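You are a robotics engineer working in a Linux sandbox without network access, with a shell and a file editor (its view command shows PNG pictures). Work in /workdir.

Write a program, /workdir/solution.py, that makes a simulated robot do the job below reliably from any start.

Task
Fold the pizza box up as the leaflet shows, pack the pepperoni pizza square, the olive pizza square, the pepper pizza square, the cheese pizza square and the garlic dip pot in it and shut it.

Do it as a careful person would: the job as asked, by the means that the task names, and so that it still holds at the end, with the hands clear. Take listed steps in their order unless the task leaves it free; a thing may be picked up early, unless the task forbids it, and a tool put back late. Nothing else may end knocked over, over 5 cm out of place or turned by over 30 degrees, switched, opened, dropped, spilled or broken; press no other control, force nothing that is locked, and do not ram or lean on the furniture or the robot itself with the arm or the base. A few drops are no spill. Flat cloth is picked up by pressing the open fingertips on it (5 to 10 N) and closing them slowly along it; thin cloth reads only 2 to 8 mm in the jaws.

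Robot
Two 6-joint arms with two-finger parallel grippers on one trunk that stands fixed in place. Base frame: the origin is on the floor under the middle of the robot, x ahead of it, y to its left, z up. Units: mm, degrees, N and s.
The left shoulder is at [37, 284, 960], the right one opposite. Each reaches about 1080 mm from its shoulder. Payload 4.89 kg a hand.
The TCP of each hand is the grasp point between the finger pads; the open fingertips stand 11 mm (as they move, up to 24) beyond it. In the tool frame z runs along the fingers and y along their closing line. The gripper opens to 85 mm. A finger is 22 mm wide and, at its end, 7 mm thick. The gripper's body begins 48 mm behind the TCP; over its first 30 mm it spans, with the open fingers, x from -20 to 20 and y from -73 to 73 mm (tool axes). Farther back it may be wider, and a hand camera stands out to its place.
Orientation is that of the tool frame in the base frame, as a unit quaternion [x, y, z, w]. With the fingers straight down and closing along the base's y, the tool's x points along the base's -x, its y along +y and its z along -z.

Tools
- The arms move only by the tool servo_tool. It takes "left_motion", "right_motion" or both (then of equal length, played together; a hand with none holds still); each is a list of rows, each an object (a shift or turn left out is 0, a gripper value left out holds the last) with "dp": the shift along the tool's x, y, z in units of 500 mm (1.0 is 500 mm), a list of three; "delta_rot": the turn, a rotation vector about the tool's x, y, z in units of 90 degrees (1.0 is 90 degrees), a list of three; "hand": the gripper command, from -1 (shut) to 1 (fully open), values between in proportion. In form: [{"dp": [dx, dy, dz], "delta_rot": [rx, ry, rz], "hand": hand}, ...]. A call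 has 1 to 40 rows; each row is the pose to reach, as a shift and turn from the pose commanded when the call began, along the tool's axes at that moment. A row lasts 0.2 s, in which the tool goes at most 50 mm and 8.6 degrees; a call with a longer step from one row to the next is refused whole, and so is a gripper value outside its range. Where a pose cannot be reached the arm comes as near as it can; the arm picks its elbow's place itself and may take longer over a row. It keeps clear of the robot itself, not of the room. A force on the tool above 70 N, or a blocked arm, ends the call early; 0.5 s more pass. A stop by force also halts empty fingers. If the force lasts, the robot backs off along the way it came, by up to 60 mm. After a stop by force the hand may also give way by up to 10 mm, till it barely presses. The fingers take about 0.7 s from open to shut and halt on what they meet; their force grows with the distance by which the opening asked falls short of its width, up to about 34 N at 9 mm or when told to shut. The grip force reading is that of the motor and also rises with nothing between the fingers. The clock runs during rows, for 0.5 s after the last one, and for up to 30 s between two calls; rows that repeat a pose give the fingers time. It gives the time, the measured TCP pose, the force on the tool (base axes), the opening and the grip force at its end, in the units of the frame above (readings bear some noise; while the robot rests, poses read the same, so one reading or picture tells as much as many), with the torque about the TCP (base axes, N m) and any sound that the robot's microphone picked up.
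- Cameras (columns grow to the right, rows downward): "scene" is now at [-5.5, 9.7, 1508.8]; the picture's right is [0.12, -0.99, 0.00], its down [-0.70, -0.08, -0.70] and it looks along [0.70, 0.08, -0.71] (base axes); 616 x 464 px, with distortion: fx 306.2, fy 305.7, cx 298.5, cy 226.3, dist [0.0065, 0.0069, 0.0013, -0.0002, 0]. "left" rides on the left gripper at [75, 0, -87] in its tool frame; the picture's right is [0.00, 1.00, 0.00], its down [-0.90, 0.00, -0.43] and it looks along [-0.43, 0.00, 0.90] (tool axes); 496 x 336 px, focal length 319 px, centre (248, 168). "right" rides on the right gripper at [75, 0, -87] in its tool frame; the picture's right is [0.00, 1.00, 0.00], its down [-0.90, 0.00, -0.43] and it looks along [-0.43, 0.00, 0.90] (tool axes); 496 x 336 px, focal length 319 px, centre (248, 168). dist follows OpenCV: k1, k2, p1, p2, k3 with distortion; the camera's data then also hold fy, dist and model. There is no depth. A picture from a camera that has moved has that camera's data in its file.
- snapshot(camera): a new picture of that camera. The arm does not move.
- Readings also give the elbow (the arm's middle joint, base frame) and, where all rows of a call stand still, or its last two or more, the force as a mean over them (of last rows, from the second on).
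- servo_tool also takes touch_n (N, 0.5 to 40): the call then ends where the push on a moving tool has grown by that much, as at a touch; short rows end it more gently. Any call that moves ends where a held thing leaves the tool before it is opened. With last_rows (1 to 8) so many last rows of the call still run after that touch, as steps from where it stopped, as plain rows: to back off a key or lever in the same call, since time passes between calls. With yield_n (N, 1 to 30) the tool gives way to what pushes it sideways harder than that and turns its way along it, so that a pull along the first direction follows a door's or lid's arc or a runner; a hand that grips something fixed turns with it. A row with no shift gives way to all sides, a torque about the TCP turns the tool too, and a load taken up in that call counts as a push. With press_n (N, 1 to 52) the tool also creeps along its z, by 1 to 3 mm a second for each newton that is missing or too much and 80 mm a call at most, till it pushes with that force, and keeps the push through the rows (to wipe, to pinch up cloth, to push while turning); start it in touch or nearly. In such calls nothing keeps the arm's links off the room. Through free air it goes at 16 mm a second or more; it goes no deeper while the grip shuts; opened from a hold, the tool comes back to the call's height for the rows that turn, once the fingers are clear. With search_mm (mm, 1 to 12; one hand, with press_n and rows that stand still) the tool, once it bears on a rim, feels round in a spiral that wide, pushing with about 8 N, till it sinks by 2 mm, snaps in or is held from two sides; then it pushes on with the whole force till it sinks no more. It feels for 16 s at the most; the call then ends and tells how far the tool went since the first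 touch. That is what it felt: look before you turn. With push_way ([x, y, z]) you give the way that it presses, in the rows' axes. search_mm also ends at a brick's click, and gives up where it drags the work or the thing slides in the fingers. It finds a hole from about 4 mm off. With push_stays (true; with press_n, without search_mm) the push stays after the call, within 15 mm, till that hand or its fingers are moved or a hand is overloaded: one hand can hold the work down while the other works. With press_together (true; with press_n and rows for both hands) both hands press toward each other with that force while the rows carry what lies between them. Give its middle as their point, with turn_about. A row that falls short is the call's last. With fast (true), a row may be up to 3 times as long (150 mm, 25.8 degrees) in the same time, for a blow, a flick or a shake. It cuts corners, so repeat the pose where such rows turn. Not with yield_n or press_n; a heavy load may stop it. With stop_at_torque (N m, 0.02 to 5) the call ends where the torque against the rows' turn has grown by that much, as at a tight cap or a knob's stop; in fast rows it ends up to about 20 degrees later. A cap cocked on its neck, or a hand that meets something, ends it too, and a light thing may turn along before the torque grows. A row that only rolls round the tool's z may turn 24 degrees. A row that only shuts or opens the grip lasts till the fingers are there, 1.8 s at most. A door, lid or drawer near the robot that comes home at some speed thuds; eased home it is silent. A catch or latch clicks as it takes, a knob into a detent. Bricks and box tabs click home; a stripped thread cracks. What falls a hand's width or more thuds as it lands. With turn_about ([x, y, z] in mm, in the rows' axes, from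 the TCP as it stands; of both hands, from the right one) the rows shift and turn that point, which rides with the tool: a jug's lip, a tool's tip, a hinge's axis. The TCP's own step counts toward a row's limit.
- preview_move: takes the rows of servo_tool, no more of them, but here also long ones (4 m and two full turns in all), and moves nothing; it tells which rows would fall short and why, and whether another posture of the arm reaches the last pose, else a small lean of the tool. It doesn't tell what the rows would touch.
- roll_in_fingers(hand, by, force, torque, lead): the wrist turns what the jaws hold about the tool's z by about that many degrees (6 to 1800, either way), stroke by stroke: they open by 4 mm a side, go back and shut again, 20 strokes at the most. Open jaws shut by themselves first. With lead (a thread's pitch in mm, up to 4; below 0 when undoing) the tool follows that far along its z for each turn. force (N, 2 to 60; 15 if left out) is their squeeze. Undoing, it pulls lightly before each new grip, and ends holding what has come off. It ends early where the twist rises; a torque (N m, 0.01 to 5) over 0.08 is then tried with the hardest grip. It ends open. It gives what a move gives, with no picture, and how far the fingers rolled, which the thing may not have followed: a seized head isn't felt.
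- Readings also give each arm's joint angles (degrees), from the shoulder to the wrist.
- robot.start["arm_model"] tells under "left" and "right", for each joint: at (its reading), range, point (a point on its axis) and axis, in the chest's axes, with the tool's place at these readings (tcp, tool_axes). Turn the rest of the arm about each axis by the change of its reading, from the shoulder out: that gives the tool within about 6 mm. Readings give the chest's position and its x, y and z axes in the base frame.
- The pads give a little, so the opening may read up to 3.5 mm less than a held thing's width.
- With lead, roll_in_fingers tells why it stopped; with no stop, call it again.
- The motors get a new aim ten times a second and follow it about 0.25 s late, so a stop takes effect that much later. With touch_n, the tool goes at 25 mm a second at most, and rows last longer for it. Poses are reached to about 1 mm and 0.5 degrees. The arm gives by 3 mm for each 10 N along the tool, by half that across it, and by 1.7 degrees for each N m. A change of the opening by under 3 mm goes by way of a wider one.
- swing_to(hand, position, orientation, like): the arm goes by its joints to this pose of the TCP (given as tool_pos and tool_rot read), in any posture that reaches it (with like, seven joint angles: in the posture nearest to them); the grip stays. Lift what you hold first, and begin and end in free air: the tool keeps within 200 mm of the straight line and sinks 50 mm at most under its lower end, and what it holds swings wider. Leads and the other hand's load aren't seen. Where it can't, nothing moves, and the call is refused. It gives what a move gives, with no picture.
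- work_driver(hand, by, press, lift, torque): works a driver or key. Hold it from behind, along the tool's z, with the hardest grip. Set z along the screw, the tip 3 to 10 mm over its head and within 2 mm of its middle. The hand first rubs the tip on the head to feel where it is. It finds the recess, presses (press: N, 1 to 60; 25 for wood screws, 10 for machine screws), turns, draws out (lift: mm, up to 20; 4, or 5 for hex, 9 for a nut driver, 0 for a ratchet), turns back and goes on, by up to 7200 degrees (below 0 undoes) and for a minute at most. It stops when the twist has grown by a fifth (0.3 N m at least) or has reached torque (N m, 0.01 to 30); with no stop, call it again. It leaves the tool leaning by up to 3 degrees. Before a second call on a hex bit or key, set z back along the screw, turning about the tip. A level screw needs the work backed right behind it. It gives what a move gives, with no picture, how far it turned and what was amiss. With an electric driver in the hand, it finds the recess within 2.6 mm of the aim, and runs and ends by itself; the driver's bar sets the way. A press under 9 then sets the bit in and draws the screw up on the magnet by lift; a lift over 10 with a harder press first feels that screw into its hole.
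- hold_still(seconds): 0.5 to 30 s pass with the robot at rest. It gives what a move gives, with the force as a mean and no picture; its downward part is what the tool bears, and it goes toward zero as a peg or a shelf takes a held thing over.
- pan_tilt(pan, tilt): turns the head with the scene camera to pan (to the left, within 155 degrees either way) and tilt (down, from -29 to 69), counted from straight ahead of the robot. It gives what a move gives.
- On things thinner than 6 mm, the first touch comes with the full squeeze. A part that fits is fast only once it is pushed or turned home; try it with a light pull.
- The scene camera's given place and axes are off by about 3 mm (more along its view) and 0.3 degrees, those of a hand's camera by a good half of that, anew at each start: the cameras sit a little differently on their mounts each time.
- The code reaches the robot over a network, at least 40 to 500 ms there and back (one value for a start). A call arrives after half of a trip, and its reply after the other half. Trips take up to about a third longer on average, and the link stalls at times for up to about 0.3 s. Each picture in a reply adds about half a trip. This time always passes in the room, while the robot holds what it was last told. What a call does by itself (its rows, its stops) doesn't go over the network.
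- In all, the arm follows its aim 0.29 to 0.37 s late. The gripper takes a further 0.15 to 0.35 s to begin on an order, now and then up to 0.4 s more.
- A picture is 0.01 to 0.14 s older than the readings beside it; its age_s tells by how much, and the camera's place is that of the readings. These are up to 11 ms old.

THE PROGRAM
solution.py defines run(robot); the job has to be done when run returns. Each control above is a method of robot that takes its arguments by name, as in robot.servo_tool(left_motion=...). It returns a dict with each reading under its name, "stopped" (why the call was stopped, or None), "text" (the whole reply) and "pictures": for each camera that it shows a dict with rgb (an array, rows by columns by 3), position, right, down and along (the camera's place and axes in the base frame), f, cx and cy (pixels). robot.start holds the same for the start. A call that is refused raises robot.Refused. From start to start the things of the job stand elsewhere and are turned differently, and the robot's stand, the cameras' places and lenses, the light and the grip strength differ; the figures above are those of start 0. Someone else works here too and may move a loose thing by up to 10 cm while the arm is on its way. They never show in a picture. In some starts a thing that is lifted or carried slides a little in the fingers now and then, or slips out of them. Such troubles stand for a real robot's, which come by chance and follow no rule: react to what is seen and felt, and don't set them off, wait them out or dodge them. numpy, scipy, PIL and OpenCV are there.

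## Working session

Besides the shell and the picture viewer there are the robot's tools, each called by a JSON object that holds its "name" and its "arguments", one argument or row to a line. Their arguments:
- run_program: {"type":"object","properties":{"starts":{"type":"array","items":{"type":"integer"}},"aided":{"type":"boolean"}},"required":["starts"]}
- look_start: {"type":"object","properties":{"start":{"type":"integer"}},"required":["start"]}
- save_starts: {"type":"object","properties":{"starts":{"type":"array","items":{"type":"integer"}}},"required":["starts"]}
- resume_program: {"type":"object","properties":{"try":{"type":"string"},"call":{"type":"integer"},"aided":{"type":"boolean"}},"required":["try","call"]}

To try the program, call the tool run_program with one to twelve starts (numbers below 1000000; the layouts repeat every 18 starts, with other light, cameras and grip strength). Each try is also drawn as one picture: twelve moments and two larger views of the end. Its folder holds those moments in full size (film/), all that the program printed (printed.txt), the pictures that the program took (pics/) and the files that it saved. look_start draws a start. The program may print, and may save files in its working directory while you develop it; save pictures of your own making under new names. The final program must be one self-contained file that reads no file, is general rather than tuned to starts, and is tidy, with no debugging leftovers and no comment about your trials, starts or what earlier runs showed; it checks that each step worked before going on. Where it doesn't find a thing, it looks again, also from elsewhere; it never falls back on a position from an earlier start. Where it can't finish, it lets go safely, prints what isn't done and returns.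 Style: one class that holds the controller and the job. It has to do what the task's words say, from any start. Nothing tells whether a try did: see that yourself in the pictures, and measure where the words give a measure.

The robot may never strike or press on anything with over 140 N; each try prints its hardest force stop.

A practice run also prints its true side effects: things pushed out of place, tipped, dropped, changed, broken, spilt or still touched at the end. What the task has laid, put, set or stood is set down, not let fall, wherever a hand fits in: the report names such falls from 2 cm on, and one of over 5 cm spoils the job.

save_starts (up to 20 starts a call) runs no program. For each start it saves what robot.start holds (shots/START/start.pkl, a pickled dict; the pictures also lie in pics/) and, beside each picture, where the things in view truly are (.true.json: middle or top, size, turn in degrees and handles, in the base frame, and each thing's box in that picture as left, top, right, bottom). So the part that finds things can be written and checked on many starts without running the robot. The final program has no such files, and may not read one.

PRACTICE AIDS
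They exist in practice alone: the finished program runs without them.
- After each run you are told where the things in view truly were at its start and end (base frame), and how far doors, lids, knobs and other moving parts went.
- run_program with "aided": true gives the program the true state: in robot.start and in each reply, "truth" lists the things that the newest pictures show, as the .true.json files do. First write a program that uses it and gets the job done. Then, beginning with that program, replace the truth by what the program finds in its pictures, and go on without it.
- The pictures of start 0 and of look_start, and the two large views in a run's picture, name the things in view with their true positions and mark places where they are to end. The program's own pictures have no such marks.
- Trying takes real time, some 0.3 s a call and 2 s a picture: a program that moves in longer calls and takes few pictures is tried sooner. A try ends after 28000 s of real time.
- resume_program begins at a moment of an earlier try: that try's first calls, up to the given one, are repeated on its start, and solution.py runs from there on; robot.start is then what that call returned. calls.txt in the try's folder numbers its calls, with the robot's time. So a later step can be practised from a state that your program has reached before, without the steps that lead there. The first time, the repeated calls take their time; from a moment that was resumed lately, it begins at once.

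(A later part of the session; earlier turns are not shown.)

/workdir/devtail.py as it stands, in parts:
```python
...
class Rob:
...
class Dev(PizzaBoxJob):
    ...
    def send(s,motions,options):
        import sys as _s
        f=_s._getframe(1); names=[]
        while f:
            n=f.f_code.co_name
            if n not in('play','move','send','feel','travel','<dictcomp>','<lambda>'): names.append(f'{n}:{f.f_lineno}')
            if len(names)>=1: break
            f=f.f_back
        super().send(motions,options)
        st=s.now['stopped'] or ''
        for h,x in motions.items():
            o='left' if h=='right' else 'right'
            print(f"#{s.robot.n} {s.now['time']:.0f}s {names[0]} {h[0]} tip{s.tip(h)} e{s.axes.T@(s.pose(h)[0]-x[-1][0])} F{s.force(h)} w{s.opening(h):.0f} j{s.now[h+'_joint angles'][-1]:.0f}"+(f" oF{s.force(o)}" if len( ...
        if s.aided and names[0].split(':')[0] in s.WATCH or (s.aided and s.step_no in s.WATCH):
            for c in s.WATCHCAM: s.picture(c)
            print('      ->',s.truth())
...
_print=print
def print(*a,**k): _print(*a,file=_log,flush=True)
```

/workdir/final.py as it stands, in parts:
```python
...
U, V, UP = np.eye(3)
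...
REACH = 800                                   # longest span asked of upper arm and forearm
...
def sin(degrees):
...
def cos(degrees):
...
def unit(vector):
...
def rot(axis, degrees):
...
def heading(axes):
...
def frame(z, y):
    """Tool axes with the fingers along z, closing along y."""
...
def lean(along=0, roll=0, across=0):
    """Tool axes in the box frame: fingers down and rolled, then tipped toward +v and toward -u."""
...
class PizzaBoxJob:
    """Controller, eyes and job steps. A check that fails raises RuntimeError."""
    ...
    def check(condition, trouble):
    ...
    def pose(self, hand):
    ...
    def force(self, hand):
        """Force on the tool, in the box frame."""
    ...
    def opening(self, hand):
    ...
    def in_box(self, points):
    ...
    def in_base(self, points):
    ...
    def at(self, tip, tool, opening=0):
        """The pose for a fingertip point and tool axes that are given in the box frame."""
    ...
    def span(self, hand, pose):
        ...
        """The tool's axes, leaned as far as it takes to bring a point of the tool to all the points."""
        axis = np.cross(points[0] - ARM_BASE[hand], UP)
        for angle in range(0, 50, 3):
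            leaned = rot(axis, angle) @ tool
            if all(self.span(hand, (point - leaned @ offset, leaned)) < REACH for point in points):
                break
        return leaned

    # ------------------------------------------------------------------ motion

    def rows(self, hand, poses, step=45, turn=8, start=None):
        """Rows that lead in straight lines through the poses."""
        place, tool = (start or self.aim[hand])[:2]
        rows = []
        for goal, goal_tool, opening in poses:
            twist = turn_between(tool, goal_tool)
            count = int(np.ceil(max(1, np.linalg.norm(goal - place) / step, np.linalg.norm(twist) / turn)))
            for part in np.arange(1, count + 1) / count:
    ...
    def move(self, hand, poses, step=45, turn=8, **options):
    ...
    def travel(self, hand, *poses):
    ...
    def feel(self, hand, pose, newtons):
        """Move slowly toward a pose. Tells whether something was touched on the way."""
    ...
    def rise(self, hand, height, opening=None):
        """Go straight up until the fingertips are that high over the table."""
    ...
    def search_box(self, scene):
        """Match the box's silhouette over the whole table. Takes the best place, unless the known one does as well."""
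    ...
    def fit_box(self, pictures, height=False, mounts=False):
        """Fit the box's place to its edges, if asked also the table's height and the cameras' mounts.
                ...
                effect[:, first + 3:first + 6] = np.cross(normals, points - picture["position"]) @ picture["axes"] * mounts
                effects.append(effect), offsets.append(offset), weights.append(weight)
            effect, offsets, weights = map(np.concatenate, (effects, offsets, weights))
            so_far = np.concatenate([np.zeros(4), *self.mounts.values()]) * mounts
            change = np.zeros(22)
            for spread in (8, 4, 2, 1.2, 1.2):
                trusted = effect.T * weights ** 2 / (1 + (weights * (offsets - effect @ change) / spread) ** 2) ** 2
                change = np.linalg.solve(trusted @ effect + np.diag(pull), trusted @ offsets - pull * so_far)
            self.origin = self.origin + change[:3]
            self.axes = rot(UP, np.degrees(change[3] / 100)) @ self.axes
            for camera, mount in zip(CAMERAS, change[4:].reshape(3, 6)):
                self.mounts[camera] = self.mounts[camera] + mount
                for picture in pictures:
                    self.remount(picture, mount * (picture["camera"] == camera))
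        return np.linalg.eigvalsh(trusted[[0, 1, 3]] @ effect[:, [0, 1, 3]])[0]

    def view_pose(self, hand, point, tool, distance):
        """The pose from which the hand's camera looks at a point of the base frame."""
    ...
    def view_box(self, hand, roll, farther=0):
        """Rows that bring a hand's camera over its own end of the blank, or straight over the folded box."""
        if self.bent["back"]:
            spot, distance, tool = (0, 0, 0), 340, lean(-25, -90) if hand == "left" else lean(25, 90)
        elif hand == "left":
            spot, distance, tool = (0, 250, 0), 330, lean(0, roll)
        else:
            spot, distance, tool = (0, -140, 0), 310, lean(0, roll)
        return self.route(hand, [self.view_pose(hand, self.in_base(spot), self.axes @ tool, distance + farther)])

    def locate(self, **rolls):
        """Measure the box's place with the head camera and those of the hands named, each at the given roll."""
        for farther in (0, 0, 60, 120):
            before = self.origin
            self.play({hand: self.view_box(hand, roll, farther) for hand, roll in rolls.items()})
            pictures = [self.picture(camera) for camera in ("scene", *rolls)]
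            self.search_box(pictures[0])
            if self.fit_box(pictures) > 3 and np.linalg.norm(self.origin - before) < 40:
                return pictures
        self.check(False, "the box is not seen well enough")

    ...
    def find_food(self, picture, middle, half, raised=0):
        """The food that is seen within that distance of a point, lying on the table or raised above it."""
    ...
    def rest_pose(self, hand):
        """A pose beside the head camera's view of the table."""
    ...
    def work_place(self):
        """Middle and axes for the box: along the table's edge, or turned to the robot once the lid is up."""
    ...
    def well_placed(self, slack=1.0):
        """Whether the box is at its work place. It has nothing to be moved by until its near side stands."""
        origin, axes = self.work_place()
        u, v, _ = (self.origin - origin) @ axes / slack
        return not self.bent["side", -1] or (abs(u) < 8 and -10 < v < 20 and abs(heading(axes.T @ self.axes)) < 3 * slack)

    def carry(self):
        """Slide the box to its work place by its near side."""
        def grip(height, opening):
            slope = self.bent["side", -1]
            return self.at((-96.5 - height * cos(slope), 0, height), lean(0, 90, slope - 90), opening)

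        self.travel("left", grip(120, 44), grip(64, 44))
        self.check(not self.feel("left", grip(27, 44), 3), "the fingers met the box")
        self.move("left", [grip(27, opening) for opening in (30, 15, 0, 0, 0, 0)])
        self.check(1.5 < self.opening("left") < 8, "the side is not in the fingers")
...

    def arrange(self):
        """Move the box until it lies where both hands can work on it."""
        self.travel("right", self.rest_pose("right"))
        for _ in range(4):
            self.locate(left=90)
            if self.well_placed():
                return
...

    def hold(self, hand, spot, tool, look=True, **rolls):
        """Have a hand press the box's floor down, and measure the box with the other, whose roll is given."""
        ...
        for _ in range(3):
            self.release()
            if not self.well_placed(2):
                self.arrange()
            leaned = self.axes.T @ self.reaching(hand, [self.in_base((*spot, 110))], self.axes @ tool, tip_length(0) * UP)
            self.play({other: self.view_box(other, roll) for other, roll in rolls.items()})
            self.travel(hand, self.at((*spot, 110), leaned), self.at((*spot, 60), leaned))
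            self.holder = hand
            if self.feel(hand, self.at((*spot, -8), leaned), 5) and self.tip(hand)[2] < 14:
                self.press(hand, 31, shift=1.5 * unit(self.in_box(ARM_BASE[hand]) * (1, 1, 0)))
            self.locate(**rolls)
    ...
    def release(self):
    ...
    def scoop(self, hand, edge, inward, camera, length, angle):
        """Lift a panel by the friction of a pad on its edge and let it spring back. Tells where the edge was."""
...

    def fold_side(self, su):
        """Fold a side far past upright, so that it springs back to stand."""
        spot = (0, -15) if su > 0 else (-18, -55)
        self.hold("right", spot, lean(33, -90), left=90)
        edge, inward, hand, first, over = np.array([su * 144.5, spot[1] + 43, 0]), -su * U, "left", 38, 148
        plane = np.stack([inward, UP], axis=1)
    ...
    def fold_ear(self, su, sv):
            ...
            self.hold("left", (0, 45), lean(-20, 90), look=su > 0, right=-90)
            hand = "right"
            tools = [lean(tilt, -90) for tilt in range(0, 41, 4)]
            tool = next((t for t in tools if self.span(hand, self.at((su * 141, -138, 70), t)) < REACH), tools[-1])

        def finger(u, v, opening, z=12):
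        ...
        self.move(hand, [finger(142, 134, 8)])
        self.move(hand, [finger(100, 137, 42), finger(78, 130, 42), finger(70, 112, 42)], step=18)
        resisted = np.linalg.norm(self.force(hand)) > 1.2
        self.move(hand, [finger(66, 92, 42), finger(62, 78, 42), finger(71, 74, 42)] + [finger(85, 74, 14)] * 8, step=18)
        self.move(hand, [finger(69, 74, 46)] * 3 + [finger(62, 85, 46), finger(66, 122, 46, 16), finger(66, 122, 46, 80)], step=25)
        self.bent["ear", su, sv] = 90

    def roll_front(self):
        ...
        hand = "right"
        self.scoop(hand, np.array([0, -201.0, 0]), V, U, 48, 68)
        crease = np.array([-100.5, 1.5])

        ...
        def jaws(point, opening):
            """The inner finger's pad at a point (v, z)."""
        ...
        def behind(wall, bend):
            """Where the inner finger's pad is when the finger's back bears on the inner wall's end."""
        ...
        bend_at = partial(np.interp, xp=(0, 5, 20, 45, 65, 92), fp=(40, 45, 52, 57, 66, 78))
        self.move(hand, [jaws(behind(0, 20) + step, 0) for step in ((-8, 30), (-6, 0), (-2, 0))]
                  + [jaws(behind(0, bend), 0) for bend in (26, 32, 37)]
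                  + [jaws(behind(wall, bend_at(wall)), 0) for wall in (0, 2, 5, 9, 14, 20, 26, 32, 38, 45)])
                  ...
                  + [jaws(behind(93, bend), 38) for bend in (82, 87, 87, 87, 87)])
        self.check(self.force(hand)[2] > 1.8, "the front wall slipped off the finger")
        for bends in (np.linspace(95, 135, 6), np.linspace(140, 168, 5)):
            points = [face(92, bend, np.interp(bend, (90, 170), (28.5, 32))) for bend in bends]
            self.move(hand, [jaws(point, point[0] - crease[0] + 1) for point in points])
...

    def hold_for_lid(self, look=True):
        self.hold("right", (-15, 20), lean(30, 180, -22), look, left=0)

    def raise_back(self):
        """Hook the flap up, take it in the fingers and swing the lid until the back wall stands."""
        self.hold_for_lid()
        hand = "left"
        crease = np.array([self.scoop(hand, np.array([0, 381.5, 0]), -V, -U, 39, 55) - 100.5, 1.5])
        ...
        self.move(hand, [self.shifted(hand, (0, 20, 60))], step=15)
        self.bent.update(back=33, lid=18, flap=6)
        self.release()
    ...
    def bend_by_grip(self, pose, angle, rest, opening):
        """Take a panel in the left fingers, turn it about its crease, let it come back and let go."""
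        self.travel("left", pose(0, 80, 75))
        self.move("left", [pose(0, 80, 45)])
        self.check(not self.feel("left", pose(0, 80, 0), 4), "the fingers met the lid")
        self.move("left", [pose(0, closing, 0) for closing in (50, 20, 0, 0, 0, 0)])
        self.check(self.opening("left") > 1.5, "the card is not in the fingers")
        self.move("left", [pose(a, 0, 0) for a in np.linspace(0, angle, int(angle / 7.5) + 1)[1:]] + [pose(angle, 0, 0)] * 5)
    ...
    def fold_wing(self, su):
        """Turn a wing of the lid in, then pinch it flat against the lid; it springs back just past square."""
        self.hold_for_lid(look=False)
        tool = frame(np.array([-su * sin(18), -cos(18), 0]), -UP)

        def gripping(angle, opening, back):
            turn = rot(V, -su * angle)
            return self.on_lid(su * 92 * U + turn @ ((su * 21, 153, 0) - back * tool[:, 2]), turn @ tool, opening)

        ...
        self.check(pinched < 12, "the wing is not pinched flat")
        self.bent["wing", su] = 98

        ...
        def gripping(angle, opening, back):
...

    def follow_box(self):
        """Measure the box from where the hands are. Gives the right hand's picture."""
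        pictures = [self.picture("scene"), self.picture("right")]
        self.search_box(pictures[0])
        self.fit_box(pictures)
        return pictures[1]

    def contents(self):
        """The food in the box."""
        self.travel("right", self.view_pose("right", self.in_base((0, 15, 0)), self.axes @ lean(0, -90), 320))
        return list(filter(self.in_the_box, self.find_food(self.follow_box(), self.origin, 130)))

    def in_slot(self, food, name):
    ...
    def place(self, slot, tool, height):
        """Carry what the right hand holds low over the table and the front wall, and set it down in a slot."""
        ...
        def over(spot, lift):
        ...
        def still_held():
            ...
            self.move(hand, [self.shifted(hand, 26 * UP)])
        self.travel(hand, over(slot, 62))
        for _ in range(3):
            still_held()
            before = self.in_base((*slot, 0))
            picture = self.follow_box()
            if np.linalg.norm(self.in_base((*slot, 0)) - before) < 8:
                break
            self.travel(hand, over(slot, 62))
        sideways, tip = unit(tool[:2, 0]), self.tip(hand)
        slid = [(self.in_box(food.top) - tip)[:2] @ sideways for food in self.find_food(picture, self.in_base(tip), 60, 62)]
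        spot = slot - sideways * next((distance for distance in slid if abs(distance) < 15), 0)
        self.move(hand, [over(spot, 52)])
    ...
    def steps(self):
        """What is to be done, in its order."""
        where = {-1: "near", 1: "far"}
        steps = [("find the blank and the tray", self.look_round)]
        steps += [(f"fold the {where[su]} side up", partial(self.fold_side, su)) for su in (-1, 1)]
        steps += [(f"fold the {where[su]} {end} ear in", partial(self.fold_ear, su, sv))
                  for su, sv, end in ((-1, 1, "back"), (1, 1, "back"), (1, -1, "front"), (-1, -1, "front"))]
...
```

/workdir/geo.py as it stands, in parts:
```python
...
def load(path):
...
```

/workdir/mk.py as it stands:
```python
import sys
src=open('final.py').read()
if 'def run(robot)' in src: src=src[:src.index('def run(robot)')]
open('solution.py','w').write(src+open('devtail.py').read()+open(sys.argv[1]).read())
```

```bash
cd /workdir && cat r1.py; cat dry.py; ls runs | tail -20; ls shots/0 shots/0/pics
```

```text
import json,glob,pickle,numpy as np
from final import *
class R: pass
R.start=pickle.load(open('shots/0/start.pkl','rb'))
j=PizzaBoxJob(R)
def ev(x,y,yaw):
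    j.origin=np.array([x,y,740.4]); j.axes=rot(UP,yaw); out=[]
    for spot in((-18,-55),(0,-15)):
        t=j.axes@lean(33,-90)
        l=j.reaching('right',[j.in_base((*spot,110))],t,24*UP)
        out.append(np.linalg.norm(turn_between(t,l)).round())
    for v in(-12,28):
        out.append(round(j.span('left',j.pad_pose(np.array([144.5,v,0]),-U,V,-8,75))))
        out.append(round(j.span('left',j.pad_pose(np.array([144.5,v,0]),-U,V,-8,0))))
    return out
for k in range(18):
    t=json.load(open(glob.glob(f'shots/{k}/pics/*scene*.true.json')[0]))
    t=t['things'] if isinstance(t,dict) else t
    b=[x for x in t if x['name']=='pizza box'][0]
    print(k,b['centre'][:2],b['yaw'],ev(*b['centre'][:2],b['yaw']))
# kinematic dry run: reach, joint 7 and hand-to-hand distance for each layout
from off import *
import final,sys
L=pickle.load(open('layouts.pkl','rb'))
class Dry(PizzaBoxJob):
    def __init__(s,i):
        super().__init__(R(i)); s.now=dict(s.now); l=L[i]; b=l['box']
        s.origin=np.array([*b['centre'][:2],740.]); s.axes=rot(UP,b['yaw']); s.table_edge=l['edge']; s.table_axes=l['axes']
        s.find_tray(s.picture('scene')); s.t=0; s.stat={}; s.step=''; s.robot.hold_still=lambda **k:0
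        s.things={n:Food(n,np.array(l['T'][n]['centre'])+8*UP,l['T'][n]['yaw']) for n in SLOTS}
    def check(s,c,t): pass
    def look_round(s): s.locate(left=0,right=0); s.locate(left=90,right=-90)
    def picture(s,c): return super().picture(c) if not hasattr(s,'t') else None
    def follow_box(s): pass
    def find_food(s,p,m,half,raised=0): return [] if raised else [f for f in s.things.values() if abs(f.top-m)[:2].max()<half]
    def pick(s,food,slot): s.held=food; return super().pick(food,slot)
    def place(s,slot,*a):
        super().place(slot,*a); s.things[s.held.name]=Food(s.held.name,s.in_base((*slot,22)),heading(s.axes))
    def locate(s,**rolls): s.play({h:s.view_box(h,r) for h,r in rolls.items()}); s.t+=1.5; return []
    def force(s,h): return np.array([0,0,25. if h==s.holder else 0])
    def feel(s,h,pose,n):
        p=pose[0].copy(); z=s.in_box(p+tip_length(pose[2] or 0)*pose[1][:,2])[2]
        if z<3: p[2]+=3-z
        s.t+=np.linalg.norm(p-s.aim[h][0])/20-.2; s.move(h,[(p,*pose[1:])]); return z<3
    def scoop(s,h,edge,inw,cam,L,a):
        s.travel(h,s.pad_pose(edge,inw,cam,-8,75),s.pad_pose(edge,inw,cam,-8,0)); s.t+=16; return 0
    def engage(s,*a,**k): s.t+=5; return 0
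    def send(s,m,o):
        n=len(next(iter(m.values()))); s.t+=.2*n+.75
        for k in range(n):
            for h,rows in m.items():
                p,Rr,w=rows[k]; p0,R0=s.aim[h]
                assert np.linalg.norm(p-p0)<=50 and np.linalg.norm(turn_between(R0,Rr))<=8.6
                s.aim[h]=(p,Rr); s.now[h+'_tool_pos']=p; s.now[h+'_tool_rot']=Rotation.from_matrix(Rr).as_quat()
                if w is not None: s.now[h+'_width']=w
                sp,z=s.wrist(h,p,Rr); st=s.stat.setdefault(s.step,[0,0,999,999,''])
                f=sys._getframe(1)
                while f.f_code.co_name in('play','move','travel','feel'): f=f.f_back
                if sp>st[0]: st[0]=sp; st[4]=f'{h[0]}:{f.f_code.co_name}:{f.f_lineno}'
                st[1]=max(st[1],abs(heading(z.T@Rr)))
                cam=s.in_box(p+Rr@[100,0,-78])[2]; st[3]=min(st[3],cam)
            pts=[np.array([[0,0,20],[0,0,-30],[0,40,-65],[0,-40,-65],[0,0,-110],[70,0,-95],[0,0,-170],[0,0,-242]])@s.aim[h][1].T+s.aim[h][0] for h in HANDS]
            r=np.array([12,22,25,25,40,30,45,55])
            st[2]=min(st[2],(np.linalg.norm(pts[0][:,None]-pts[1],axis=-1)-r[:,None]-r).min())
        s.now.update(stopped=None,text='')
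if __name__=='__main__':
  for i in map(int,sys.argv[1:]) if sys.argv[1:] else range(18):
    j=Dry(i); out=[]
    for k,(name,f) in enumerate(j.steps()):
        j.step=k; f()
        if k in(2,9): out.append(f'{j.origin[:2]} {heading(j.axes):.0f}')
    print(i,*out,'t=%.0f'%j.t,*[f'\n    {k}: span {v[0]:.0f} {v[4]} j7 {v[1]:.0f} gap {v[2]:.0f} cam {v[3]:.0f}' for k,v in j.stat.items() if v[0]>805 or v[1]>170 or v[2]<10 or v[3]<32])
035_start1
035_start29
036_start18
036_start22
036_start30
036_start32
036_start33
036_start47
037_start18
037_start22
037_start33
037_start35
037_start38
037_start46
038_start18
038_start22
038_start33
038_start35
038_start38
038_start46
shots/0:
pics
start.pkl

shots/0/pics:
000_left.json
000_left.png
000_left.true.json
000_right.json
000_right.png
000_right.true.json
000_scene.json
000_scene.png
000_scene.true.json
```

```bash
cd /workdir && python3 r1.py; cat runs/038_start33/log.txt | head -60; sed -n 1,400p runs/038_start38/log.txt | grep -n "fold_ear" | head -30
```

```text
0 [799.0, 186.0] 12.0 [np.float64(0.0), np.float64(0.0), 815, 807, 798, 790]
1 [809.0, 215.0] -11.0 [np.float64(0.0), np.float64(0.0), 828, 820, 826, 818]
2 [758.0, 248.0] 24.0 [np.float64(0.0), np.float64(6.0), 750, 741, 729, 720]
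3 [806.0, 244.0] 15.0 [np.float64(3.0), np.float64(12.0), 807, 799, 792, 783]
4 [733.0, 188.0] -7.0 [np.float64(0.0), np.float64(0.0), 763, 754, 756, 747]
5 [746.0, 267.0] -51.0 [np.float64(0.0), np.float64(0.0), 720, 711, 742, 733]
6 [739.0, 264.0] 5.0 [np.float64(0.0), np.float64(0.0), 745, 736, 735, 726]
7 [740.0, 178.0] 5.0 [np.float64(0.0), np.float64(0.0), 766, 757, 752, 743]
8 [755.0, 176.0] 23.0 [np.float64(0.0), np.float64(0.0), 762, 753, 739, 729]
9 [787.0, 197.0] 32.0 [np.float64(9.0), np.float64(12.0), 775, 766, 749, 740]
10 [717.0, 258.0] 2.0 [np.float64(0.0), np.float64(0.0), 726, 717, 718, 708]
11 [786.0, 144.0] -6.0 [np.float64(0.0), np.float64(0.0), 826, 818, 818, 810]
12 [702.0, 178.0] -35.0 [np.float64(0.0), np.float64(0.0), 731, 722, 740, 730]
13 [794.0, 83.0] 18.0 [np.float64(0.0), np.float64(0.0), 832, 823, 808, 800]
14 [816.0, 113.0] 37.0 [np.float64(12.0), np.float64(12.0), 812, 804, 781, 773]
15 [799.0, 319.0] 21.0 [np.float64(18.0), np.float64(30.0), 786, 778, 770, 762]
16 [824.0, 221.0] 23.0 [np.float64(12.0), np.float64(18.0), 820, 812, 800, 791]
17 [779.0, 205.0] -13.0 [np.float64(0.0), np.float64(0.0), 802, 794, 800, 792]
STEP 0 find the blank and the tray call 0
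   FIT s {'height': True} q=7.9 [806.6 323.3 735. ] 20.8 err[ 8.6  1.3 -5.  -0.2] 
#2 4s feel_height:615 l tip[-0.6 28.8 37.6] e[-0.6 -1.2  1.6] F[-0.1 -0.1  0.1] w0 j-74 
#3 7s feel_height:616 l tip[ 0.5 29.8  7.7] e[ 0.5 -0.2 32.7] F[-1.2 -0.1  0.9] w0 j-74 TOUCH
#4 8s rise:281 l tip[  1.7  29.9 102.3] e[1.1 0.2 2.6] F[-0.7  0.2  0.1] w0 j-74 
#5 12s locate:508 l tip[-68.3 249.9 197.6] e[-1.4 -0.2 -2.8] F[-0.2  1.8 -0.6] w85 j-2 
#5 12s locate:508 r tip[ -83.4 -148.6  170.4] e[ 1.6 -0.5 -1. ] F[-0.  -0.9 -0.3] w85 j9 
   FIT slr  q=39.2 [798.7 320.  740.3] 20.7 err[ 0.1  1.1  0.3 -0.3] 
#9 17s locate:508 l tip[ -1.1 317.5 201.5] e[-1.1  0.7  1.1] F[ 0.4  0.3 -0.1] w85 j-99 
#9 17s locate:508 r tip[ -45.6 -212.7  172.7] e[-1.1 -0.8  1. ] F[0.4 0.1 0.1] w85 j-85 
   FIT slr  q=50.0 [799.8 317.4 740.3] 20.5 err[ 0.2 -1.8  0.3 -0.5] 
   FIT slrslr {'mounts': True} q=189.0 [799.5 318.4 740.3] 20.9 err[ 0.2 -0.7  0.3 -0.1] 
   AFTER 0 err[ 0.2 -0.7  0.3 -0.1] 
STEP 1 fold the near side up call 13
#14 20s hold:696 l tip[ -0.7 317.1 200.4] e[-0.7  0.2  0. ] F[-0.4 -0.2  0. ] w85 j-98 
#15 23s hold:697 r tip[-18.3 -53.7  59. ] e[-0.2  1.3 -1. ] F[ 0.1  1.  -0.4] w0 j-84 
#16 27s hold:699 r tip[-17.9 -55.    9.9] e[ 0.2  0.  17.9] F[0.9 0.8 1.7] w0 j-84 oF[0.3 0.3 1.5] TOUCH
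#17 29s press:276 r tip[-18.2 -55.2   9.1] e[ 0.9  0.3 -0.9] F[-6.   1.6 32.2] w0 j-84 oF[ 1.  -0.5  0. ] 
#18 31s locate:508 l tip[ -0.2 317.2 200.1] e[-0.2  0.3 -0.3] F[ 0.2  0.7 -0.6] w85 j-98 oF[-5.2  0.9 31.9] 
   FIT sl  q=26.2 [800.1 318.5 740.3] 21.0 err[ 0.8 -0.8  0.3 -0. ] 
#21 35s engage:725 l tip[-128.7  -11.6   31.1] e[-1.2  0.4  1. ] F[ 0.6 -0.1  0.6] w50 j-66 oF[-6.1  1.9 32. ] 
#22 38s engage:728 l tip[-127.2  -12.     2.3] e[ 0.4 -0.   8.2] F[-0.7 -0.2  2. ] w50 j-66 oF[-4.6  1.2 32. ] TOUCH
#23 42s press:276 l tip[-114.8  -12.8    2. ] e[ 7.7 -0.7  0.4] F[-15.1   4.2   4.5] w53 j-67 oF[ 2.4  1.7 29.7] 
#24 45s scoop:747 l tip[-104.3  -12.3   29.4] e[-1.7  1.1  2.2] F[-16.9   3.2   4.8] w54 j-68 oF[ 7.3  1.6 29. ] 
#25 46s scoop:750 l tip[-126.6  -12.2   24.6] e[3.7 1.2 2.1] F[ 0.2  0.  -0.2] w50 j-66 oF[ 5.5  1.4 30.9] 
#26 48s engage:727 l tip[-124.9  -12.     9.3] e[-0.3  0.1  0.2] F[ 0.  -0.2 -0.3] w50 j-66 oF[ 4.7  0.1 30.4] 
#27 49s engage:728 l tip[-125.   -11.7    2.6] e[-0.4  0.4  8.5] F[ 0.6 -0.   1.6] w50 j-66 oF[ 5.3  1.2 30.9] TOUCH
#28 52s press:276 l tip[-112.4  -12.4    2.4] e[ 8.  -0.8  0.6] F[-11.6   1.3   3.3] w52 j-67 oF[ 6.4  0.8 29.4] 
#29 57s fold_side:772 l tip[-41.3 -13.9  31.8] e[-2.9 -1.2 10.5] F[-20.4  -0.4  23.7] w56 j-70 oF[25.7 -0.1 30. ] 
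#30 61s fold_side:775 l tip[-38.1 -13.9  29.9] e[-2.5 -3.  16. ] F[-19.2  -3.1  33.5] w56 j-70 oF[26.1 -0.1 28.9] 
#31 63s fold_side:779 l tip[-81.3  -9.2  80.6] e[2.2 1.3 0.7] F[-0.3  0.6  0. ] w50 j-68 oF[ 3.8 -6.7 32.9] 
   AFTER 1 err[-8.9  7.2  0.3  5. ] LFE=-59 LS=121
STEP 2 fold the far side up call 32
#33 65s rise:281 r tip[-20.4 -57.   99.4] e[ -3.   -3.7 -12.9] F[-0.2  0.1  0. ] w0 j-83 oF[-0.6 -0.1  0.1] 
#34 70s arrange:676 r tip[-551.8 -580.2  336.9] e[ 2.  -1.6 -2.2] F[-0.1 -0.3  0. ] w85 j-18 
#35 73s locate:508 l tip[ -2.5 315.4 202.3] e[-2.6 -1.5  1.9] F[-0.5  0.1  0.1] w85 j-98 
   FIT sl  q=15.4 [809.9 315.4 740.3] 15.8 err[-0.2 -0.6  0.3 -0.2] LS=79
#38 78s carry:665 l tip[-101.8    3.1   61.1] e[ 1.3  3.1 -2.9] F[-0.2 -0.9  0.3] w44 j-74 
#39 81s carry:666 l tip[-99.3  -2.   28.5] e[-0.  -2.   1.5] F[ 0.2  0.  -0.3] w44 j-74 
#40 83s carry:667 l tip[-98.4  -1.9  29. ] e[ 0.9 -1.9  2.1] F[ 0.3  0.  -0.4] w3 j-74 
#41 86s carry:670 l tip[-98.6  -0.7  29. ] e[ 0.8 -0.8  1.1] F[ 0.3 -0.5 -0.1] w3 j-90 
#42 89s carry:671 l tip[-99.2  -1.   28.5] e[ 0.2 -1.   0.5] F[ 0.8  1.1 -0.4] w40 j-90 
#43 90s rise:281 l tip[-99.7   0.3 110.1] e[-0.4  0.8  0.4] F[ 0.5 -0.1  0. ] w40 j-90 
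#44 93s locate:508 l tip[  0.3 315.2 201.6] e[ 0.3 -1.7  1.2] F[ 0.  -0.8  0.1] w85 j-118 
   FIT sl  q=20.6 [696.7 279.9 740.3] -0.8 err[-0.3 -0.1  0.3  0.2] LS=75
#47 95s hold:696 l tip[ -0.2 315.8 200.9] e[-0.2 -1.1  0.5] F[ 0.3 -0.7  0.7] w85 j-118 
#48 100s hold:697 r tip[ -1.7 -13.2  63. ] e[-1.7  1.7  3. ] F[ 0.2 -0.1  0.6] w0 j-53 
#49 104s hold:699 r tip[ -1.  -14.1   8.6] e[-1.   0.8 16.6] F[ 0.6 -0.4  1.2] w0 j-53 oF[-0.6  0.2 -0.3] TOUCH
#50 106s press:276 r tip[ -1.1 -14.4   8. ] e[ 0.8  0.4 -0.5] F[-4.4 -0.7 29.5] w0 j-53 oF[ 0.3  0.3 -0.1] 
#51 108s locate:508 l tip[  0.8 315.5 200. ] e[ 0.7 -1.4 -0.4] F[0.3 0.3 0.2] w85 j-118 oF[-4.4 -0.3 30.8] 
   FIT sl  q=16.6 [697.  279.5 740.3] -0.7 err[-0.  -0.5  0.3  0.3] LFE=-37 LS=75
#54 112s engage:725 l tip[126.4  28.7  31.4] e[-1.2  0.6  1.2] F[ 0.3  0.3 -0.3] w50 j-92 oF[-3.4  0.3 31. ] 
#55 115s engage:728 l tip[126.9  27.5   2.4] e[-0.8 -0.6  8.2] F[-0.7  0.3  1. ] w50 j-92 oF[-2.9 -0.1 30.6] TOUCH
#56 119s press:276 l tip[116.3  28.1   4. ] e[-6.1  0.7  2.1] F[16.  -0.2 -0.8] w53 j-92 oF[-5.7 -0.5 30.7] 
#57 122s scoop:747 l tip[105.7  28.2  30.9] e[1.4 0.1 0.2] F[13.5  0.1  3.6] w53 j-92 oF[-6.4 -1.1 30.1] 
#58 123s scoop:750 l tip[128.4  27.6  23.5] e[-3.5 -0.5 -2.7] F[ 0.4  1.  -0.5] w50 j-92 oF[-6.6 -1.5 30.6] 
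#59 124s engage:727 l tip[127.2  28.6   9.5] e[1.  0.4 0.3] F[ 0.3 -0.2 -1. ] w50 j-92 oF[-6.2 -0.1 31.4] 
#60 126s engage:728 l tip[126.4  28.2   2.4] e[0.2 0.  8.2] F[-0.8 -0.8  0.8] w50 j-92 oF[-6.  -1.5 29.8] TOUCH
#61 129s press:276 l tip[114.2  28.    3.8] e[-7.5 -0.3  1.9] F[ 9.7 -1.2  1.7] w52 j-92 oF[-6.5 -1.6 31.3] 
#62 133s fold_side:772 l tip[41.  28.1 27.3] e[ 1.4 -0.   4.9] F[ 7.2 -2.8 10.7] w52 j-92 oF[-4.4 -0.2 31. ] 
67:#69 132s fold_ear:798 l tip[-141.9  138.3   76.1] e[-0.9  0.3  1.1] F[0.9 0.4 0.7] w6 j-97 oF[-5.9  1.  30.3] 
68:#70 134s fold_ear:799 l tip[-147.   135.4   12.7] e[-1.   1.4  0.7] F[0.9 0.5 0.4] w8 j-97 oF[-5.8  1.4 31.2] 
69:#71 136s fold_ear:800 l tip[-91.6 111.6   9.5] e[-0.6 -0.4 -2.5] F[ 0.5  1.1 -0.7] w42 j-94 oF[-6.7 -0.6 30.7] 
70:#72 139s fold_ear:802 l tip[-92.5  73.5  12.3] e[-0.3 -0.6  0.3] F[-0.6 -0.1 -0.6] w14 j-90 oF[-6.4  0.3 31.2] 
71:#73 142s fold_ear:803 l tip[-90.2 120.9  80.5] e[-1.1 -1.1  0.4] F[ 0.2  0.2 -0.5] w46 j-95 oF[-5.3  0.2 30.9] 
74:#75 144s fold_ear:798 l tip[140.5 140.   73.2] e[-0.3  2.  -1.8] F[-0.9  0.   0.4] w7 j-95 oF[-6.8  0.3 30.9] 
75:#76 145s fold_ear:799 l tip[145.8 132.1  12.3] e[-0.2 -1.9  0.3] F[ 0.1 -0.4 -0.3] w7 j-94 oF[-4.5  0.2 31.7] 
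76:#77 147s fold_ear:800 l tip[ 92.2 112.7  13.1] e[1.2 0.7 1.1] F[ 1.4  1.6 -0.4] w42 j-93 oF[-5.3  1.3 30.4] 
77:#78 150s fold_ear:802 l tip[94.  74.2 12.1] e[2.  0.2 0.1] F[-0.5  0.2 -0.1] w14 j-90 oF[-5.3  0.5 29.8] 
78:#79 153s fold_ear:803 l tip[ 89.1 120.6  80.4] e[ 0.1 -1.5  0.4] F[-0.8 -0.3 -0.4] w46 j-94 oF[-4.8  0.4 31. ] 
88:#89 170s fold_ear:798 r tip[ 142.5 -137.8   75.8] e[1.4 0.2 0.7] F[ 0.6 -0.8  0. ] w5 j-68 oF[-4.7 -3.1 30. ] 
89:#90 171s fold_ear:799 r tip[ 147.6 -133.9   12.3] e[1.4 0.2 0.3] F[-1.3 -0.3 -0.5] w8 j-68 oF[-4.8 -3.8 29.8] 
90:#91 173s fold_ear:800 r tip[  90.8 -111.4   11.2] e[-0.4  0.7 -0.9] F[-0.1 -0.7  0.1] w43 j-65 oF[-3.6 -4.2 29.1] 
91:#92 176s fold_ear:802 r tip[ 91.7 -74.3  11.8] e[-0.5 -0.2 -0.2] F[ 0.9  0.4 -0.6] w14 j-63 oF[-4.2 -3.7 30.4] 
92:#93 179s fold_ear:803 r tip[  88.2 -121.1   80.3] e[-1.   0.9  0.4] F[-0.9  0.4 -0.7] w46 j-65 oF[-4.4 -3.4 30.5] 
95:#95 182s fold_ear:798 r tip[-138.7 -138.7   73.1] e[ 2.1 -0.8 -1.9] F[ 0.   0.9 -0.1] w6 j-56 oF[-3.4 -2.3 29.6] 
96:#96 183s fold_ear:799 r tip[-143.  -134.1   11.5] e[ 2.8 -0.1 -0.5] F[-0.3 -0.1 -0.3] w7 j-56 oF[-3.9 -2.1 29.9] 
97:#97 185s fold_ear:800 r tip[ -92.1 -113.3   13.2] e[-1.3 -1.3  1.2] F[ 0.5 -0.8  0. ] w42 j-56 oF[-3.6 -3.2 30.2] 
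98:#98 188s fold_ear:802 r tip[-93.3 -73.6  12.8] e[-1.5  0.4  0.8] F[-0.2 -0.2 -0.5] w14 j-54 oF[-3.5 -2.7 29.9] 
99:#99 191s fold_ear:803 r tip[ -90.  -121.6   80.8] e[-1.   0.4  0.8] F[ 0.1 -0.2 -0.8] w46 j-57 oF[-2.9 -3.9 30.3] 
```

```bash
cd /workdir && cat > r2.py <<'E'
import json,glob,pickle,numpy as np
from final import *
class R: pass
R.start=pickle.load(open('shots/0/start.pkl','rb'))
j=PizzaBoxJob(R)
def low(t):
    pts=[(x,y,-z) for x,z in((100,102),(65,102),(100,139)) for y in(-22,22)]+[(x,y,-89) for x in(-19,19) for y in(-60,60)]
    return (np.array(pts)@t.T)[:,2].min()
for k in range(18):
    t=json.load(open(glob.glob(f'shots/{k}/pics/*scene*.true.json')[0]))
    t=t['things'] if isinstance(t,dict) else t
    b=[x for x in t if x['name']=='pizza box'][0]
    j.origin=np.array([*b['centre'][:2],740.4]); j.axes=rot(UP,b['yaw'])
    sp=j.span('right',j.at((-18,-55,110),lean(33,-90)))
    out=[]
    for along in (33,25,18):
        for a in range(0,50,3):
            tool=lean(along,-90,-a)
            if j.span('right',j.at((-18,-15,110),tool))<REACH: break
        out.append((along,a,round(low(tool))))
    print(k,round(sp),out if sp>790 else '')
E
python3 r2.py
```

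```text
0 762 
1 722 
2 799 [(33, 3, 30), (25, 3, 49), (18, 6, 63)]
3 806 [(33, 6, 29), (25, 9, 46), (18, 12, 60)]
4 652 
5 682 
6 731 
7 684 
8 757 
9 829 [(33, 6, 29), (25, 6, 48), (18, 9, 62)]
10 701 
11 677 
12 582 
13 736 
14 840 [(33, 6, 29), (25, 6, 48), (18, 6, 63)]
15 861 [(33, 18, 21), (25, 21, 37), (18, 24, 48)]
16 839 [(33, 12, 25), (25, 12, 44), (18, 15, 57)]
17 687 
```

```bash
cd /workdir && cp final.py final_v1.py && python3 - <<'E'
s=open('final.py').read()
def rep(a,b,n=1):
    global s
    assert s.count(a)==n,(a,s.count(a))
    s=s.replace(a,b)
# play
rep('''                done = min(int(re.search(r"row (\\d+)", stopped).group(1)), length - 1)
''','''                done = int(re.search(r"row (\\d+)", stopped).group(1))
                done -= done == length > 1
''')
# helper
rep('''    # ------------------------------------------------------------------ motion
''','''    def within_reach(self, hand, tip, tools):
        """The first of the tool axes with which the fingertips reach a point, all in the box frame."""
        return next((tool for tool in tools if self.span(hand, self.at(tip, tool)) < REACH), tools[-1])

    # ------------------------------------------------------------------ motion
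''')
rep('''if self.fit_box(pictures) > 3 and''','''if self.fit_box(pictures) > 1.5 and''')
rep('''        """Whether the box is at its work place. It has nothing to be moved by until its near side stands."""
        origin, axes = self.work_place()
        u, v, _ = (self.origin - origin) @ axes / slack
        return not self.bent["side", -1] or (abs(u) < 8 and -10 < v < 20 and abs(heading(axes.T @ self.axes)) < 3 * slack)
''','''        """Whether the box is at its work place. It has nothing to be moved by until a side stands."""
        origin, axes = self.work_place()
        u, v, _ = (self.origin - origin) @ axes / slack
        return not self.standing_sides() or (abs(u) < 8 and -10 < v < 20 and abs(heading(axes.T @ self.axes)) < 3 * slack)

    def standing_sides(self):
        return [su for su in (-1, 1) if self.bent["side", su]]
''')
rep('''        """Slide the box to its work place by its near side."""
        def grip(height, opening):
            slope = self.bent["side", -1]
            return self.at((-96.5 - height * cos(slope), 0, height), lean(0, 90, slope - 90), opening)
''','''        """Slide the box to its work place by a side."""
        su = self.standing_sides()[0]
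        slope = self.bent["side", su]

        def grip(height, opening):
            return self.at((su * (96.5 + height * cos(slope)), 0, height), lean(0, 90, su * (90 - slope)), opening)
''')
rep('''    def fold_side(self, su):
        """Fold a side far past upright, so that it springs back to stand."""
        spot = (0, -15) if su > 0 else (-18, -55)
        self.hold("right", spot, lean(33, -90), left=90)
''','''    def fold_side(self):
        """Fold a side far past upright, so that it springs back to stand.

        The near side comes first, unless the holding hand would have to lean over it to reach the box.
        """
        if self.standing_sides():
            su = -self.standing_sides()[0]
            self.arrange()
        else:
            su = 1 if self.span("right", self.at((-18, -55, 110), lean(33, -90))) > REACH + 15 else -1
        spot = (-18, -55) if su < 0 else (0, -15) if self.standing_sides() else (-18, -15)
        self.hold("right", spot, self.within_reach("right", (*spot, 110), [lean(33, -90, -a) for a in range(0, 25, 3)]), left=90)
''')
rep('''        self.travel("right", self.rest_pose("right"))
        for _ in range(4):
            self.locate(left=90)''','''        self.release()
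        self.travel("right", self.rest_pose("right"))
        for _ in range(4):
            self.locate(left=90)''')
rep('''        self.release()
        self.arrange()

    def on_lid(self, tip, tool, opening):
        """The pose for a point and axes given in the raised lid's frame, whose origin is on the lid's crease."""
        wall, slope = self.bent["back"] + 2, rot(U, self.bent["back"] + self.bent["lid"] + 4)
        return self.at((0, 101.5 + 48 * cos(wall), 1.5 + 48 * sin(wall)) + slope @ tip, slope @ tool, opening)
''','''        self.arrange()

    def on_lid(self, tip, tool, opening, sag=0):
        """The pose for a point and axes given in the frame of the lid, held up from where it sags to (sag 1)."""
        wall, slope = 35 - 4 * sag, rot(U, 55 - 8.5 * sag)
        return self.at((0, 101.5 + 48 * cos(wall), 1.5 + 48 * sin(wall)) + slope @ tip, slope @ tool, opening)
''')
rep('''self.bent.update(back=33, lid=18, flap=6)''','''self.bent.update(back=31, lid=16, flap=6)''')
rep('''        self.travel("left", pose(0, 80, 75))
        self.move("left", [pose(0, 80, 45)])
        self.check(not self.feel("left", pose(0, 80, 0), 4), "the fingers met the lid")
        self.move("left", [pose(0, closing, 0) for closing in (50, 20, 0, 0, 0, 0)])
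''','''        self.travel("left", pose(0, 80, 75, 1))
        self.move("left", [pose(0, 80, 45, 1)])
        self.check(not self.feel("left", pose(0, 80, 0, 1), 4), "the fingers met the lid")
        self.move("left", [pose(0, closing, 0, closing / 80) for closing in (70, 50, 25, 0, 0, 0, 0)])
''')
rep('''        self.hold_for_lid(look=False)
''','''        self.hold_for_lid()
''',2)
rep('''    def hold_for_lid(self, look=True):
        self.hold("right", (-15, 20), lean(30, 180, -22), look, left=0)''','''    def hold_for_lid(self):
        self.hold("right", (-15, 20), lean(30, 180, -22), left=0)''')
a=s.index('        def gripping(angle, opening, back):\n            turn = rot(V'); b=s.index('        self.bent["wing", su] = 98')
s=s[:a]+'''        def gripping(angle, opening, back, sag=0):
            turn = rot(V, -su * angle)
            return self.on_lid(su * 92 * U + turn @ ((su * 21, 153, 0) - back * tool[:, 2]), turn @ tool, opening, sag)

        def straddling(angle, opening, back=0, sag=0):
            rolled = tool @ rot(UP, -su * angle)
            pad = np.array([su * 68, 152, -1.5 - 11 * sin(angle) - 34 * sag])
            return self.on_lid(pad - rolled[:, 1] * opening / 2 - back * tool[:, 2], rolled, opening, sag)

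        if not self.bent["wing", su]:
            self.bend_by_grip(gripping, 130, 70, 30)
            self.bent["wing", su] = 70
        self.travel("left", straddling(0, 80, 85, 1))
        self.move("left", [straddling(0, 80, 0, 1)])
        closing = ((44, 80), (44, 66), (44, 54), (40, 44), (34, 35), (27, 26), (18, 17), (8, 10))
        for _ in range(3):
            self.move("left", [straddling(0, 80)] + [straddling(*stage) for stage in closing] + [straddling(0, 6)] * 12)
            pinched = self.opening("left") < 12
            self.move("left", [straddling(0, opening) for opening in (20, 40, 60, 80, 80)])
            if pinched:
                break
        self.move("left", [straddling(0, 80, 0, 0.7), straddling(0, 80, 85, 0.7)], step=25)
        self.check(pinched, "the wing is not pinched flat")
'''+s[b:]
rep('''        def gripping(angle, opening, back):
            turn = rot(U, angle)
            return self.on_lid(193 * V + turn @ V * (17 + back), turn @ frame(-V, -UP), opening)''','''        def gripping(angle, opening, back, sag=0):
            turn = rot(U, angle)
            return self.on_lid(193 * V + turn @ V * (17 + back), turn @ frame(-V, -UP), opening, sag)''')
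# ears
rep('''            hand = "right"
            tools = [lean(tilt, -90) for tilt in range(0, 41, 4)]
            tool = next((t for t in tools if self.span(hand, self.at((su * 141, -138, 70), t)) < REACH), tools[-1])
''','''            hand, tool = "right", self.within_reach("right", (su * 141, -138, 70), [lean(a, -90) for a in range(0, 41, 4)])
''')
rep('''        self.move(hand, [finger(100, 137, 42), finger(78, 130, 42), finger(70, 112, 42)], step=18)
        resisted = np.linalg.norm(self.force(hand)) > 1.2
        self.move(hand, [finger(66, 92, 42), finger(62, 78, 42), finger(71, 74, 42)] + [finger(85, 74, 14)] * 8, step=18)
        self.move(hand, [finger(69, 74, 46)] * 3 + [finger(62, 85, 46), finger(66, 122, 46, 16), finger(66, 122, 46, 80)], step=25)
''','''        sweep = ((100, 137), (78, 130), (70, 112), (66, 92), (62, 78), (71, 74))
        self.move(hand, [finger(u, v, 42) for u, v in sweep] + [finger(85, 74, 14)] * 8, step=18)
        self.move(hand, [finger(69, 74, 46)] * 3 + [finger(62, 85, 46), finger(66, 122, 46, 16), finger(66, 122, 46, 64),
                                                    finger(70, 97, 46, 62)], step=25)
        standing = self.feel(hand, finger(70, 97, 46, 34), 2)
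        self.rise(hand, 80)
        self.check(standing, "the ear is not felt across its corner")
''')
# front
rep('''        self.scoop(hand, np.array([0, -201.0, 0]), V, U, 48, 68)
''','''        if not self.bent["front"]:
            self.scoop(hand, np.array([0, -201.0, 0]), V, U, 48, 68)
''')
rep('''        self.move(hand, [jaws(behind(0, 20) + step, 0) for step in ((-8, 30), (-6, 0), (-2, 0))]
''','''        self.travel(hand, jaws(behind(0, 20) + (-8, 30), 0))
        self.move(hand, [jaws(behind(0, 20) + step, 0) for step in ((-6, 0), (-2, 0))]
''')
rep('''        self.check(self.force(hand)[2] > 1.8, "the front wall slipped off the finger")
''','''        self.check(self.force(hand)[2] > 1.8, "the front wall slipped off the finger")
        self.bent.update(front=50, top=14, inner=56)
''')
rep('(28.5, 32)','(27, 29)')
# place
rep('''    def follow_box(self):
        """Measure the box from where the hands are. Gives the right hand's picture."""
        pictures = [self.picture("scene"), self.picture("right")]
        self.search_box(pictures[0])
        self.fit_box(pictures)
        return pictures[1]

    def contents(self):
        """The food in the box."""
        self.travel("right", self.view_pose("right", self.in_base((0, 15, 0)), self.axes @ lean(0, -90), 320))
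        return list(filter(self.in_the_box, self.find_food(self.follow_box(), self.origin, 130)))
''','''    def contents(self):
        """Measure the box and tell the food in it."""
        picture = self.locate(right=-90)[1]
        return list(filter(self.in_the_box, self.find_food(picture, self.origin, 130)))
''')
rep('''        if self.bent["back"]:
            spot, distance, tool = (0, 0, 0), 340, lean(-25, -90) if hand == "left" else lean(25, 90)
        elif hand == "left":
            spot, distance, tool = (0, 250, 0), 330, lean(0, roll)
''','''        if self.bent["back"]:
            spot, distance, tool = ((0, 0, 0), 340, lean(-25, -90)) if hand == "left" else ((0, 15, 0), 320, lean(0, roll))
        elif hand == "left":
            spot, distance, tool = (0, 250, 0), 330, lean(0, roll)
''')
rep('''or straight over the folded box."""''','''or over the folded box."""''')
rep('''        self.travel(hand, over(slot, 62))
        for _ in range(3):
            still_held()
            before = self.in_base((*slot, 0))
            picture = self.follow_box()
            if np.linalg.norm(self.in_base((*slot, 0)) - before) < 8:
                break
            self.travel(hand, over(slot, 62))
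        sideways, tip = unit(tool[:2, 0]), self.tip(hand)
        slid = [(self.in_box(food.top) - tip)[:2] @ sideways for food in self.find_food(picture, self.in_base(tip), 60, 62)]
''','''        self.travel(hand, over(slot, 62))
        if self.search_box(self.picture("scene")) == "moved":
            self.move(hand, [over((0, -190), 62)])
            self.locate(left=90)
            self.travel("left", self.rest_pose("left"))
            self.travel(hand, over(slot, 62))
        still_held()
        sideways, tip = unit(tool[:2, 0]), self.tip(hand)
        held = self.find_food(self.picture(hand), self.in_base(tip), 60, 62)
        slid = [(self.in_box(food.top) - tip)[:2] @ sideways for food in held]
''')
rep('''        if self.search_box(self.picture("scene")) == "moved":
''','''        origin = self.origin
        self.search_box(self.picture("scene"))
        if np.any(self.origin != origin):
''')
rep('''        where = {-1: "near", 1: "far"}
        steps = [("find the blank and the tray", self.look_round)]
        steps += [(f"fold the {where[su]} side up", partial(self.fold_side, su)) for su in (-1, 1)]
''','''        where = {-1: "near", 1: "far"}
        steps = [("find the blank and the tray", self.look_round)]
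        steps += [(f"fold the {which} side up", self.fold_side) for which in ("first", "second")]
''')
open('final.py','w').write(s)
d=open('dry.py').read()
d=d.replace("    def follow_box(s): pass\n","    def search_box(s,p): return True\n").replace("s.t+=1.5; return []","s.t+=1.5; return [0,0]")
open('dry.py','w').write(d)
E
python3 dry.py 2>&1 | tail -60
```

```text
0 [691.3 197.5] -1 [698.4 123.4] 8 t=650
1 [697. 205.] -0 [704.  130.3] 8 t=648
2 [700.1 213.2] 0 [707. 138.] 8 t=648
3 [695.3 209.6] -0 [702.3 136.7] 8 t=647
4 [674.3 263.8] -44 [665.2 205.8] 8 t=639
5 [668.9 257. ] -46 [659.5 200.5] 8 t=654
6 [699.9 253.9] -1 [707.  180.3] 8 t=652
7 [692.3 183.4] 0 [699.2 108. ] 8 t=649
8 [697.8 193.5] 0 [704.8 118.4] 8 t=650
9 [697.5 234.9] -1 [704.6 161.3] 8 t=661
10 [699.3 250.5] -0 [706.3 175.6] 8 t=652
11 [695.3 106.1] -0 [702.3  32.1] 8 t=650
12 [683.8 269.4] -45 [678.1 216. ] 8 t=659 
    8: span 808 l:scoop:26 j7 144 gap 85 cam 85
13 [693.9  85.2] 0 [700.8  10.7] 8 t=649
14 [744.3 113.6] 0 [751.2  38.4] 8 t=662
15 [694.2 283.3] -1 [701.2 209.2] 8 t=661 
    1: span 799 r:hold:708 j7 98 gap 53 cam 30
16 [739.  219.9] 1 [745.8 144.4] 8 t=659 
    2: span 811 l:carry:675 j7 110 gap 31 cam 34
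17 [739.2 235.6] -0 [746.2 161.1] 8 t=648
```

```bash
cd /workdir && python3 - <<'E'
s=open('final.py').read()
a='''        if not self.bent["front"]:
            self.scoop(hand, np.array([0, -201.0, 0]), V, U, 48, 68)
'''
assert a in s
s=s.replace(a,'''        if not self.bent["inner"]:
            self.scoop(hand, np.array([0, -201.0, 0]), V, U, 48, 68)
            self.bent.update(top=12, inner=12)
''')
open('final.py','w').write(s)
d=open('devtail.py').read()
d=d.replace("w{s.opening(h):.0f} j","w{s.opening(h):.0f} g{s.now[h+'_gripper_force']:.0f} j")
open('devtail.py','w').write(d)
E
cat > e5.py <<'E'

def run(robot):
    j=Dev(Rob(robot)); j.TRIES=2; j.WATCH=('shut',); j.WATCHCAM=('scene',)
    try: j.run()
    except Exception: print(traceback.format_exc()); _print(traceback.format_exc()[-300:])
E
python3 mk.py e5.py && python3 -c "import solution" && rm -f log.txt
```

```text
(no output)
```

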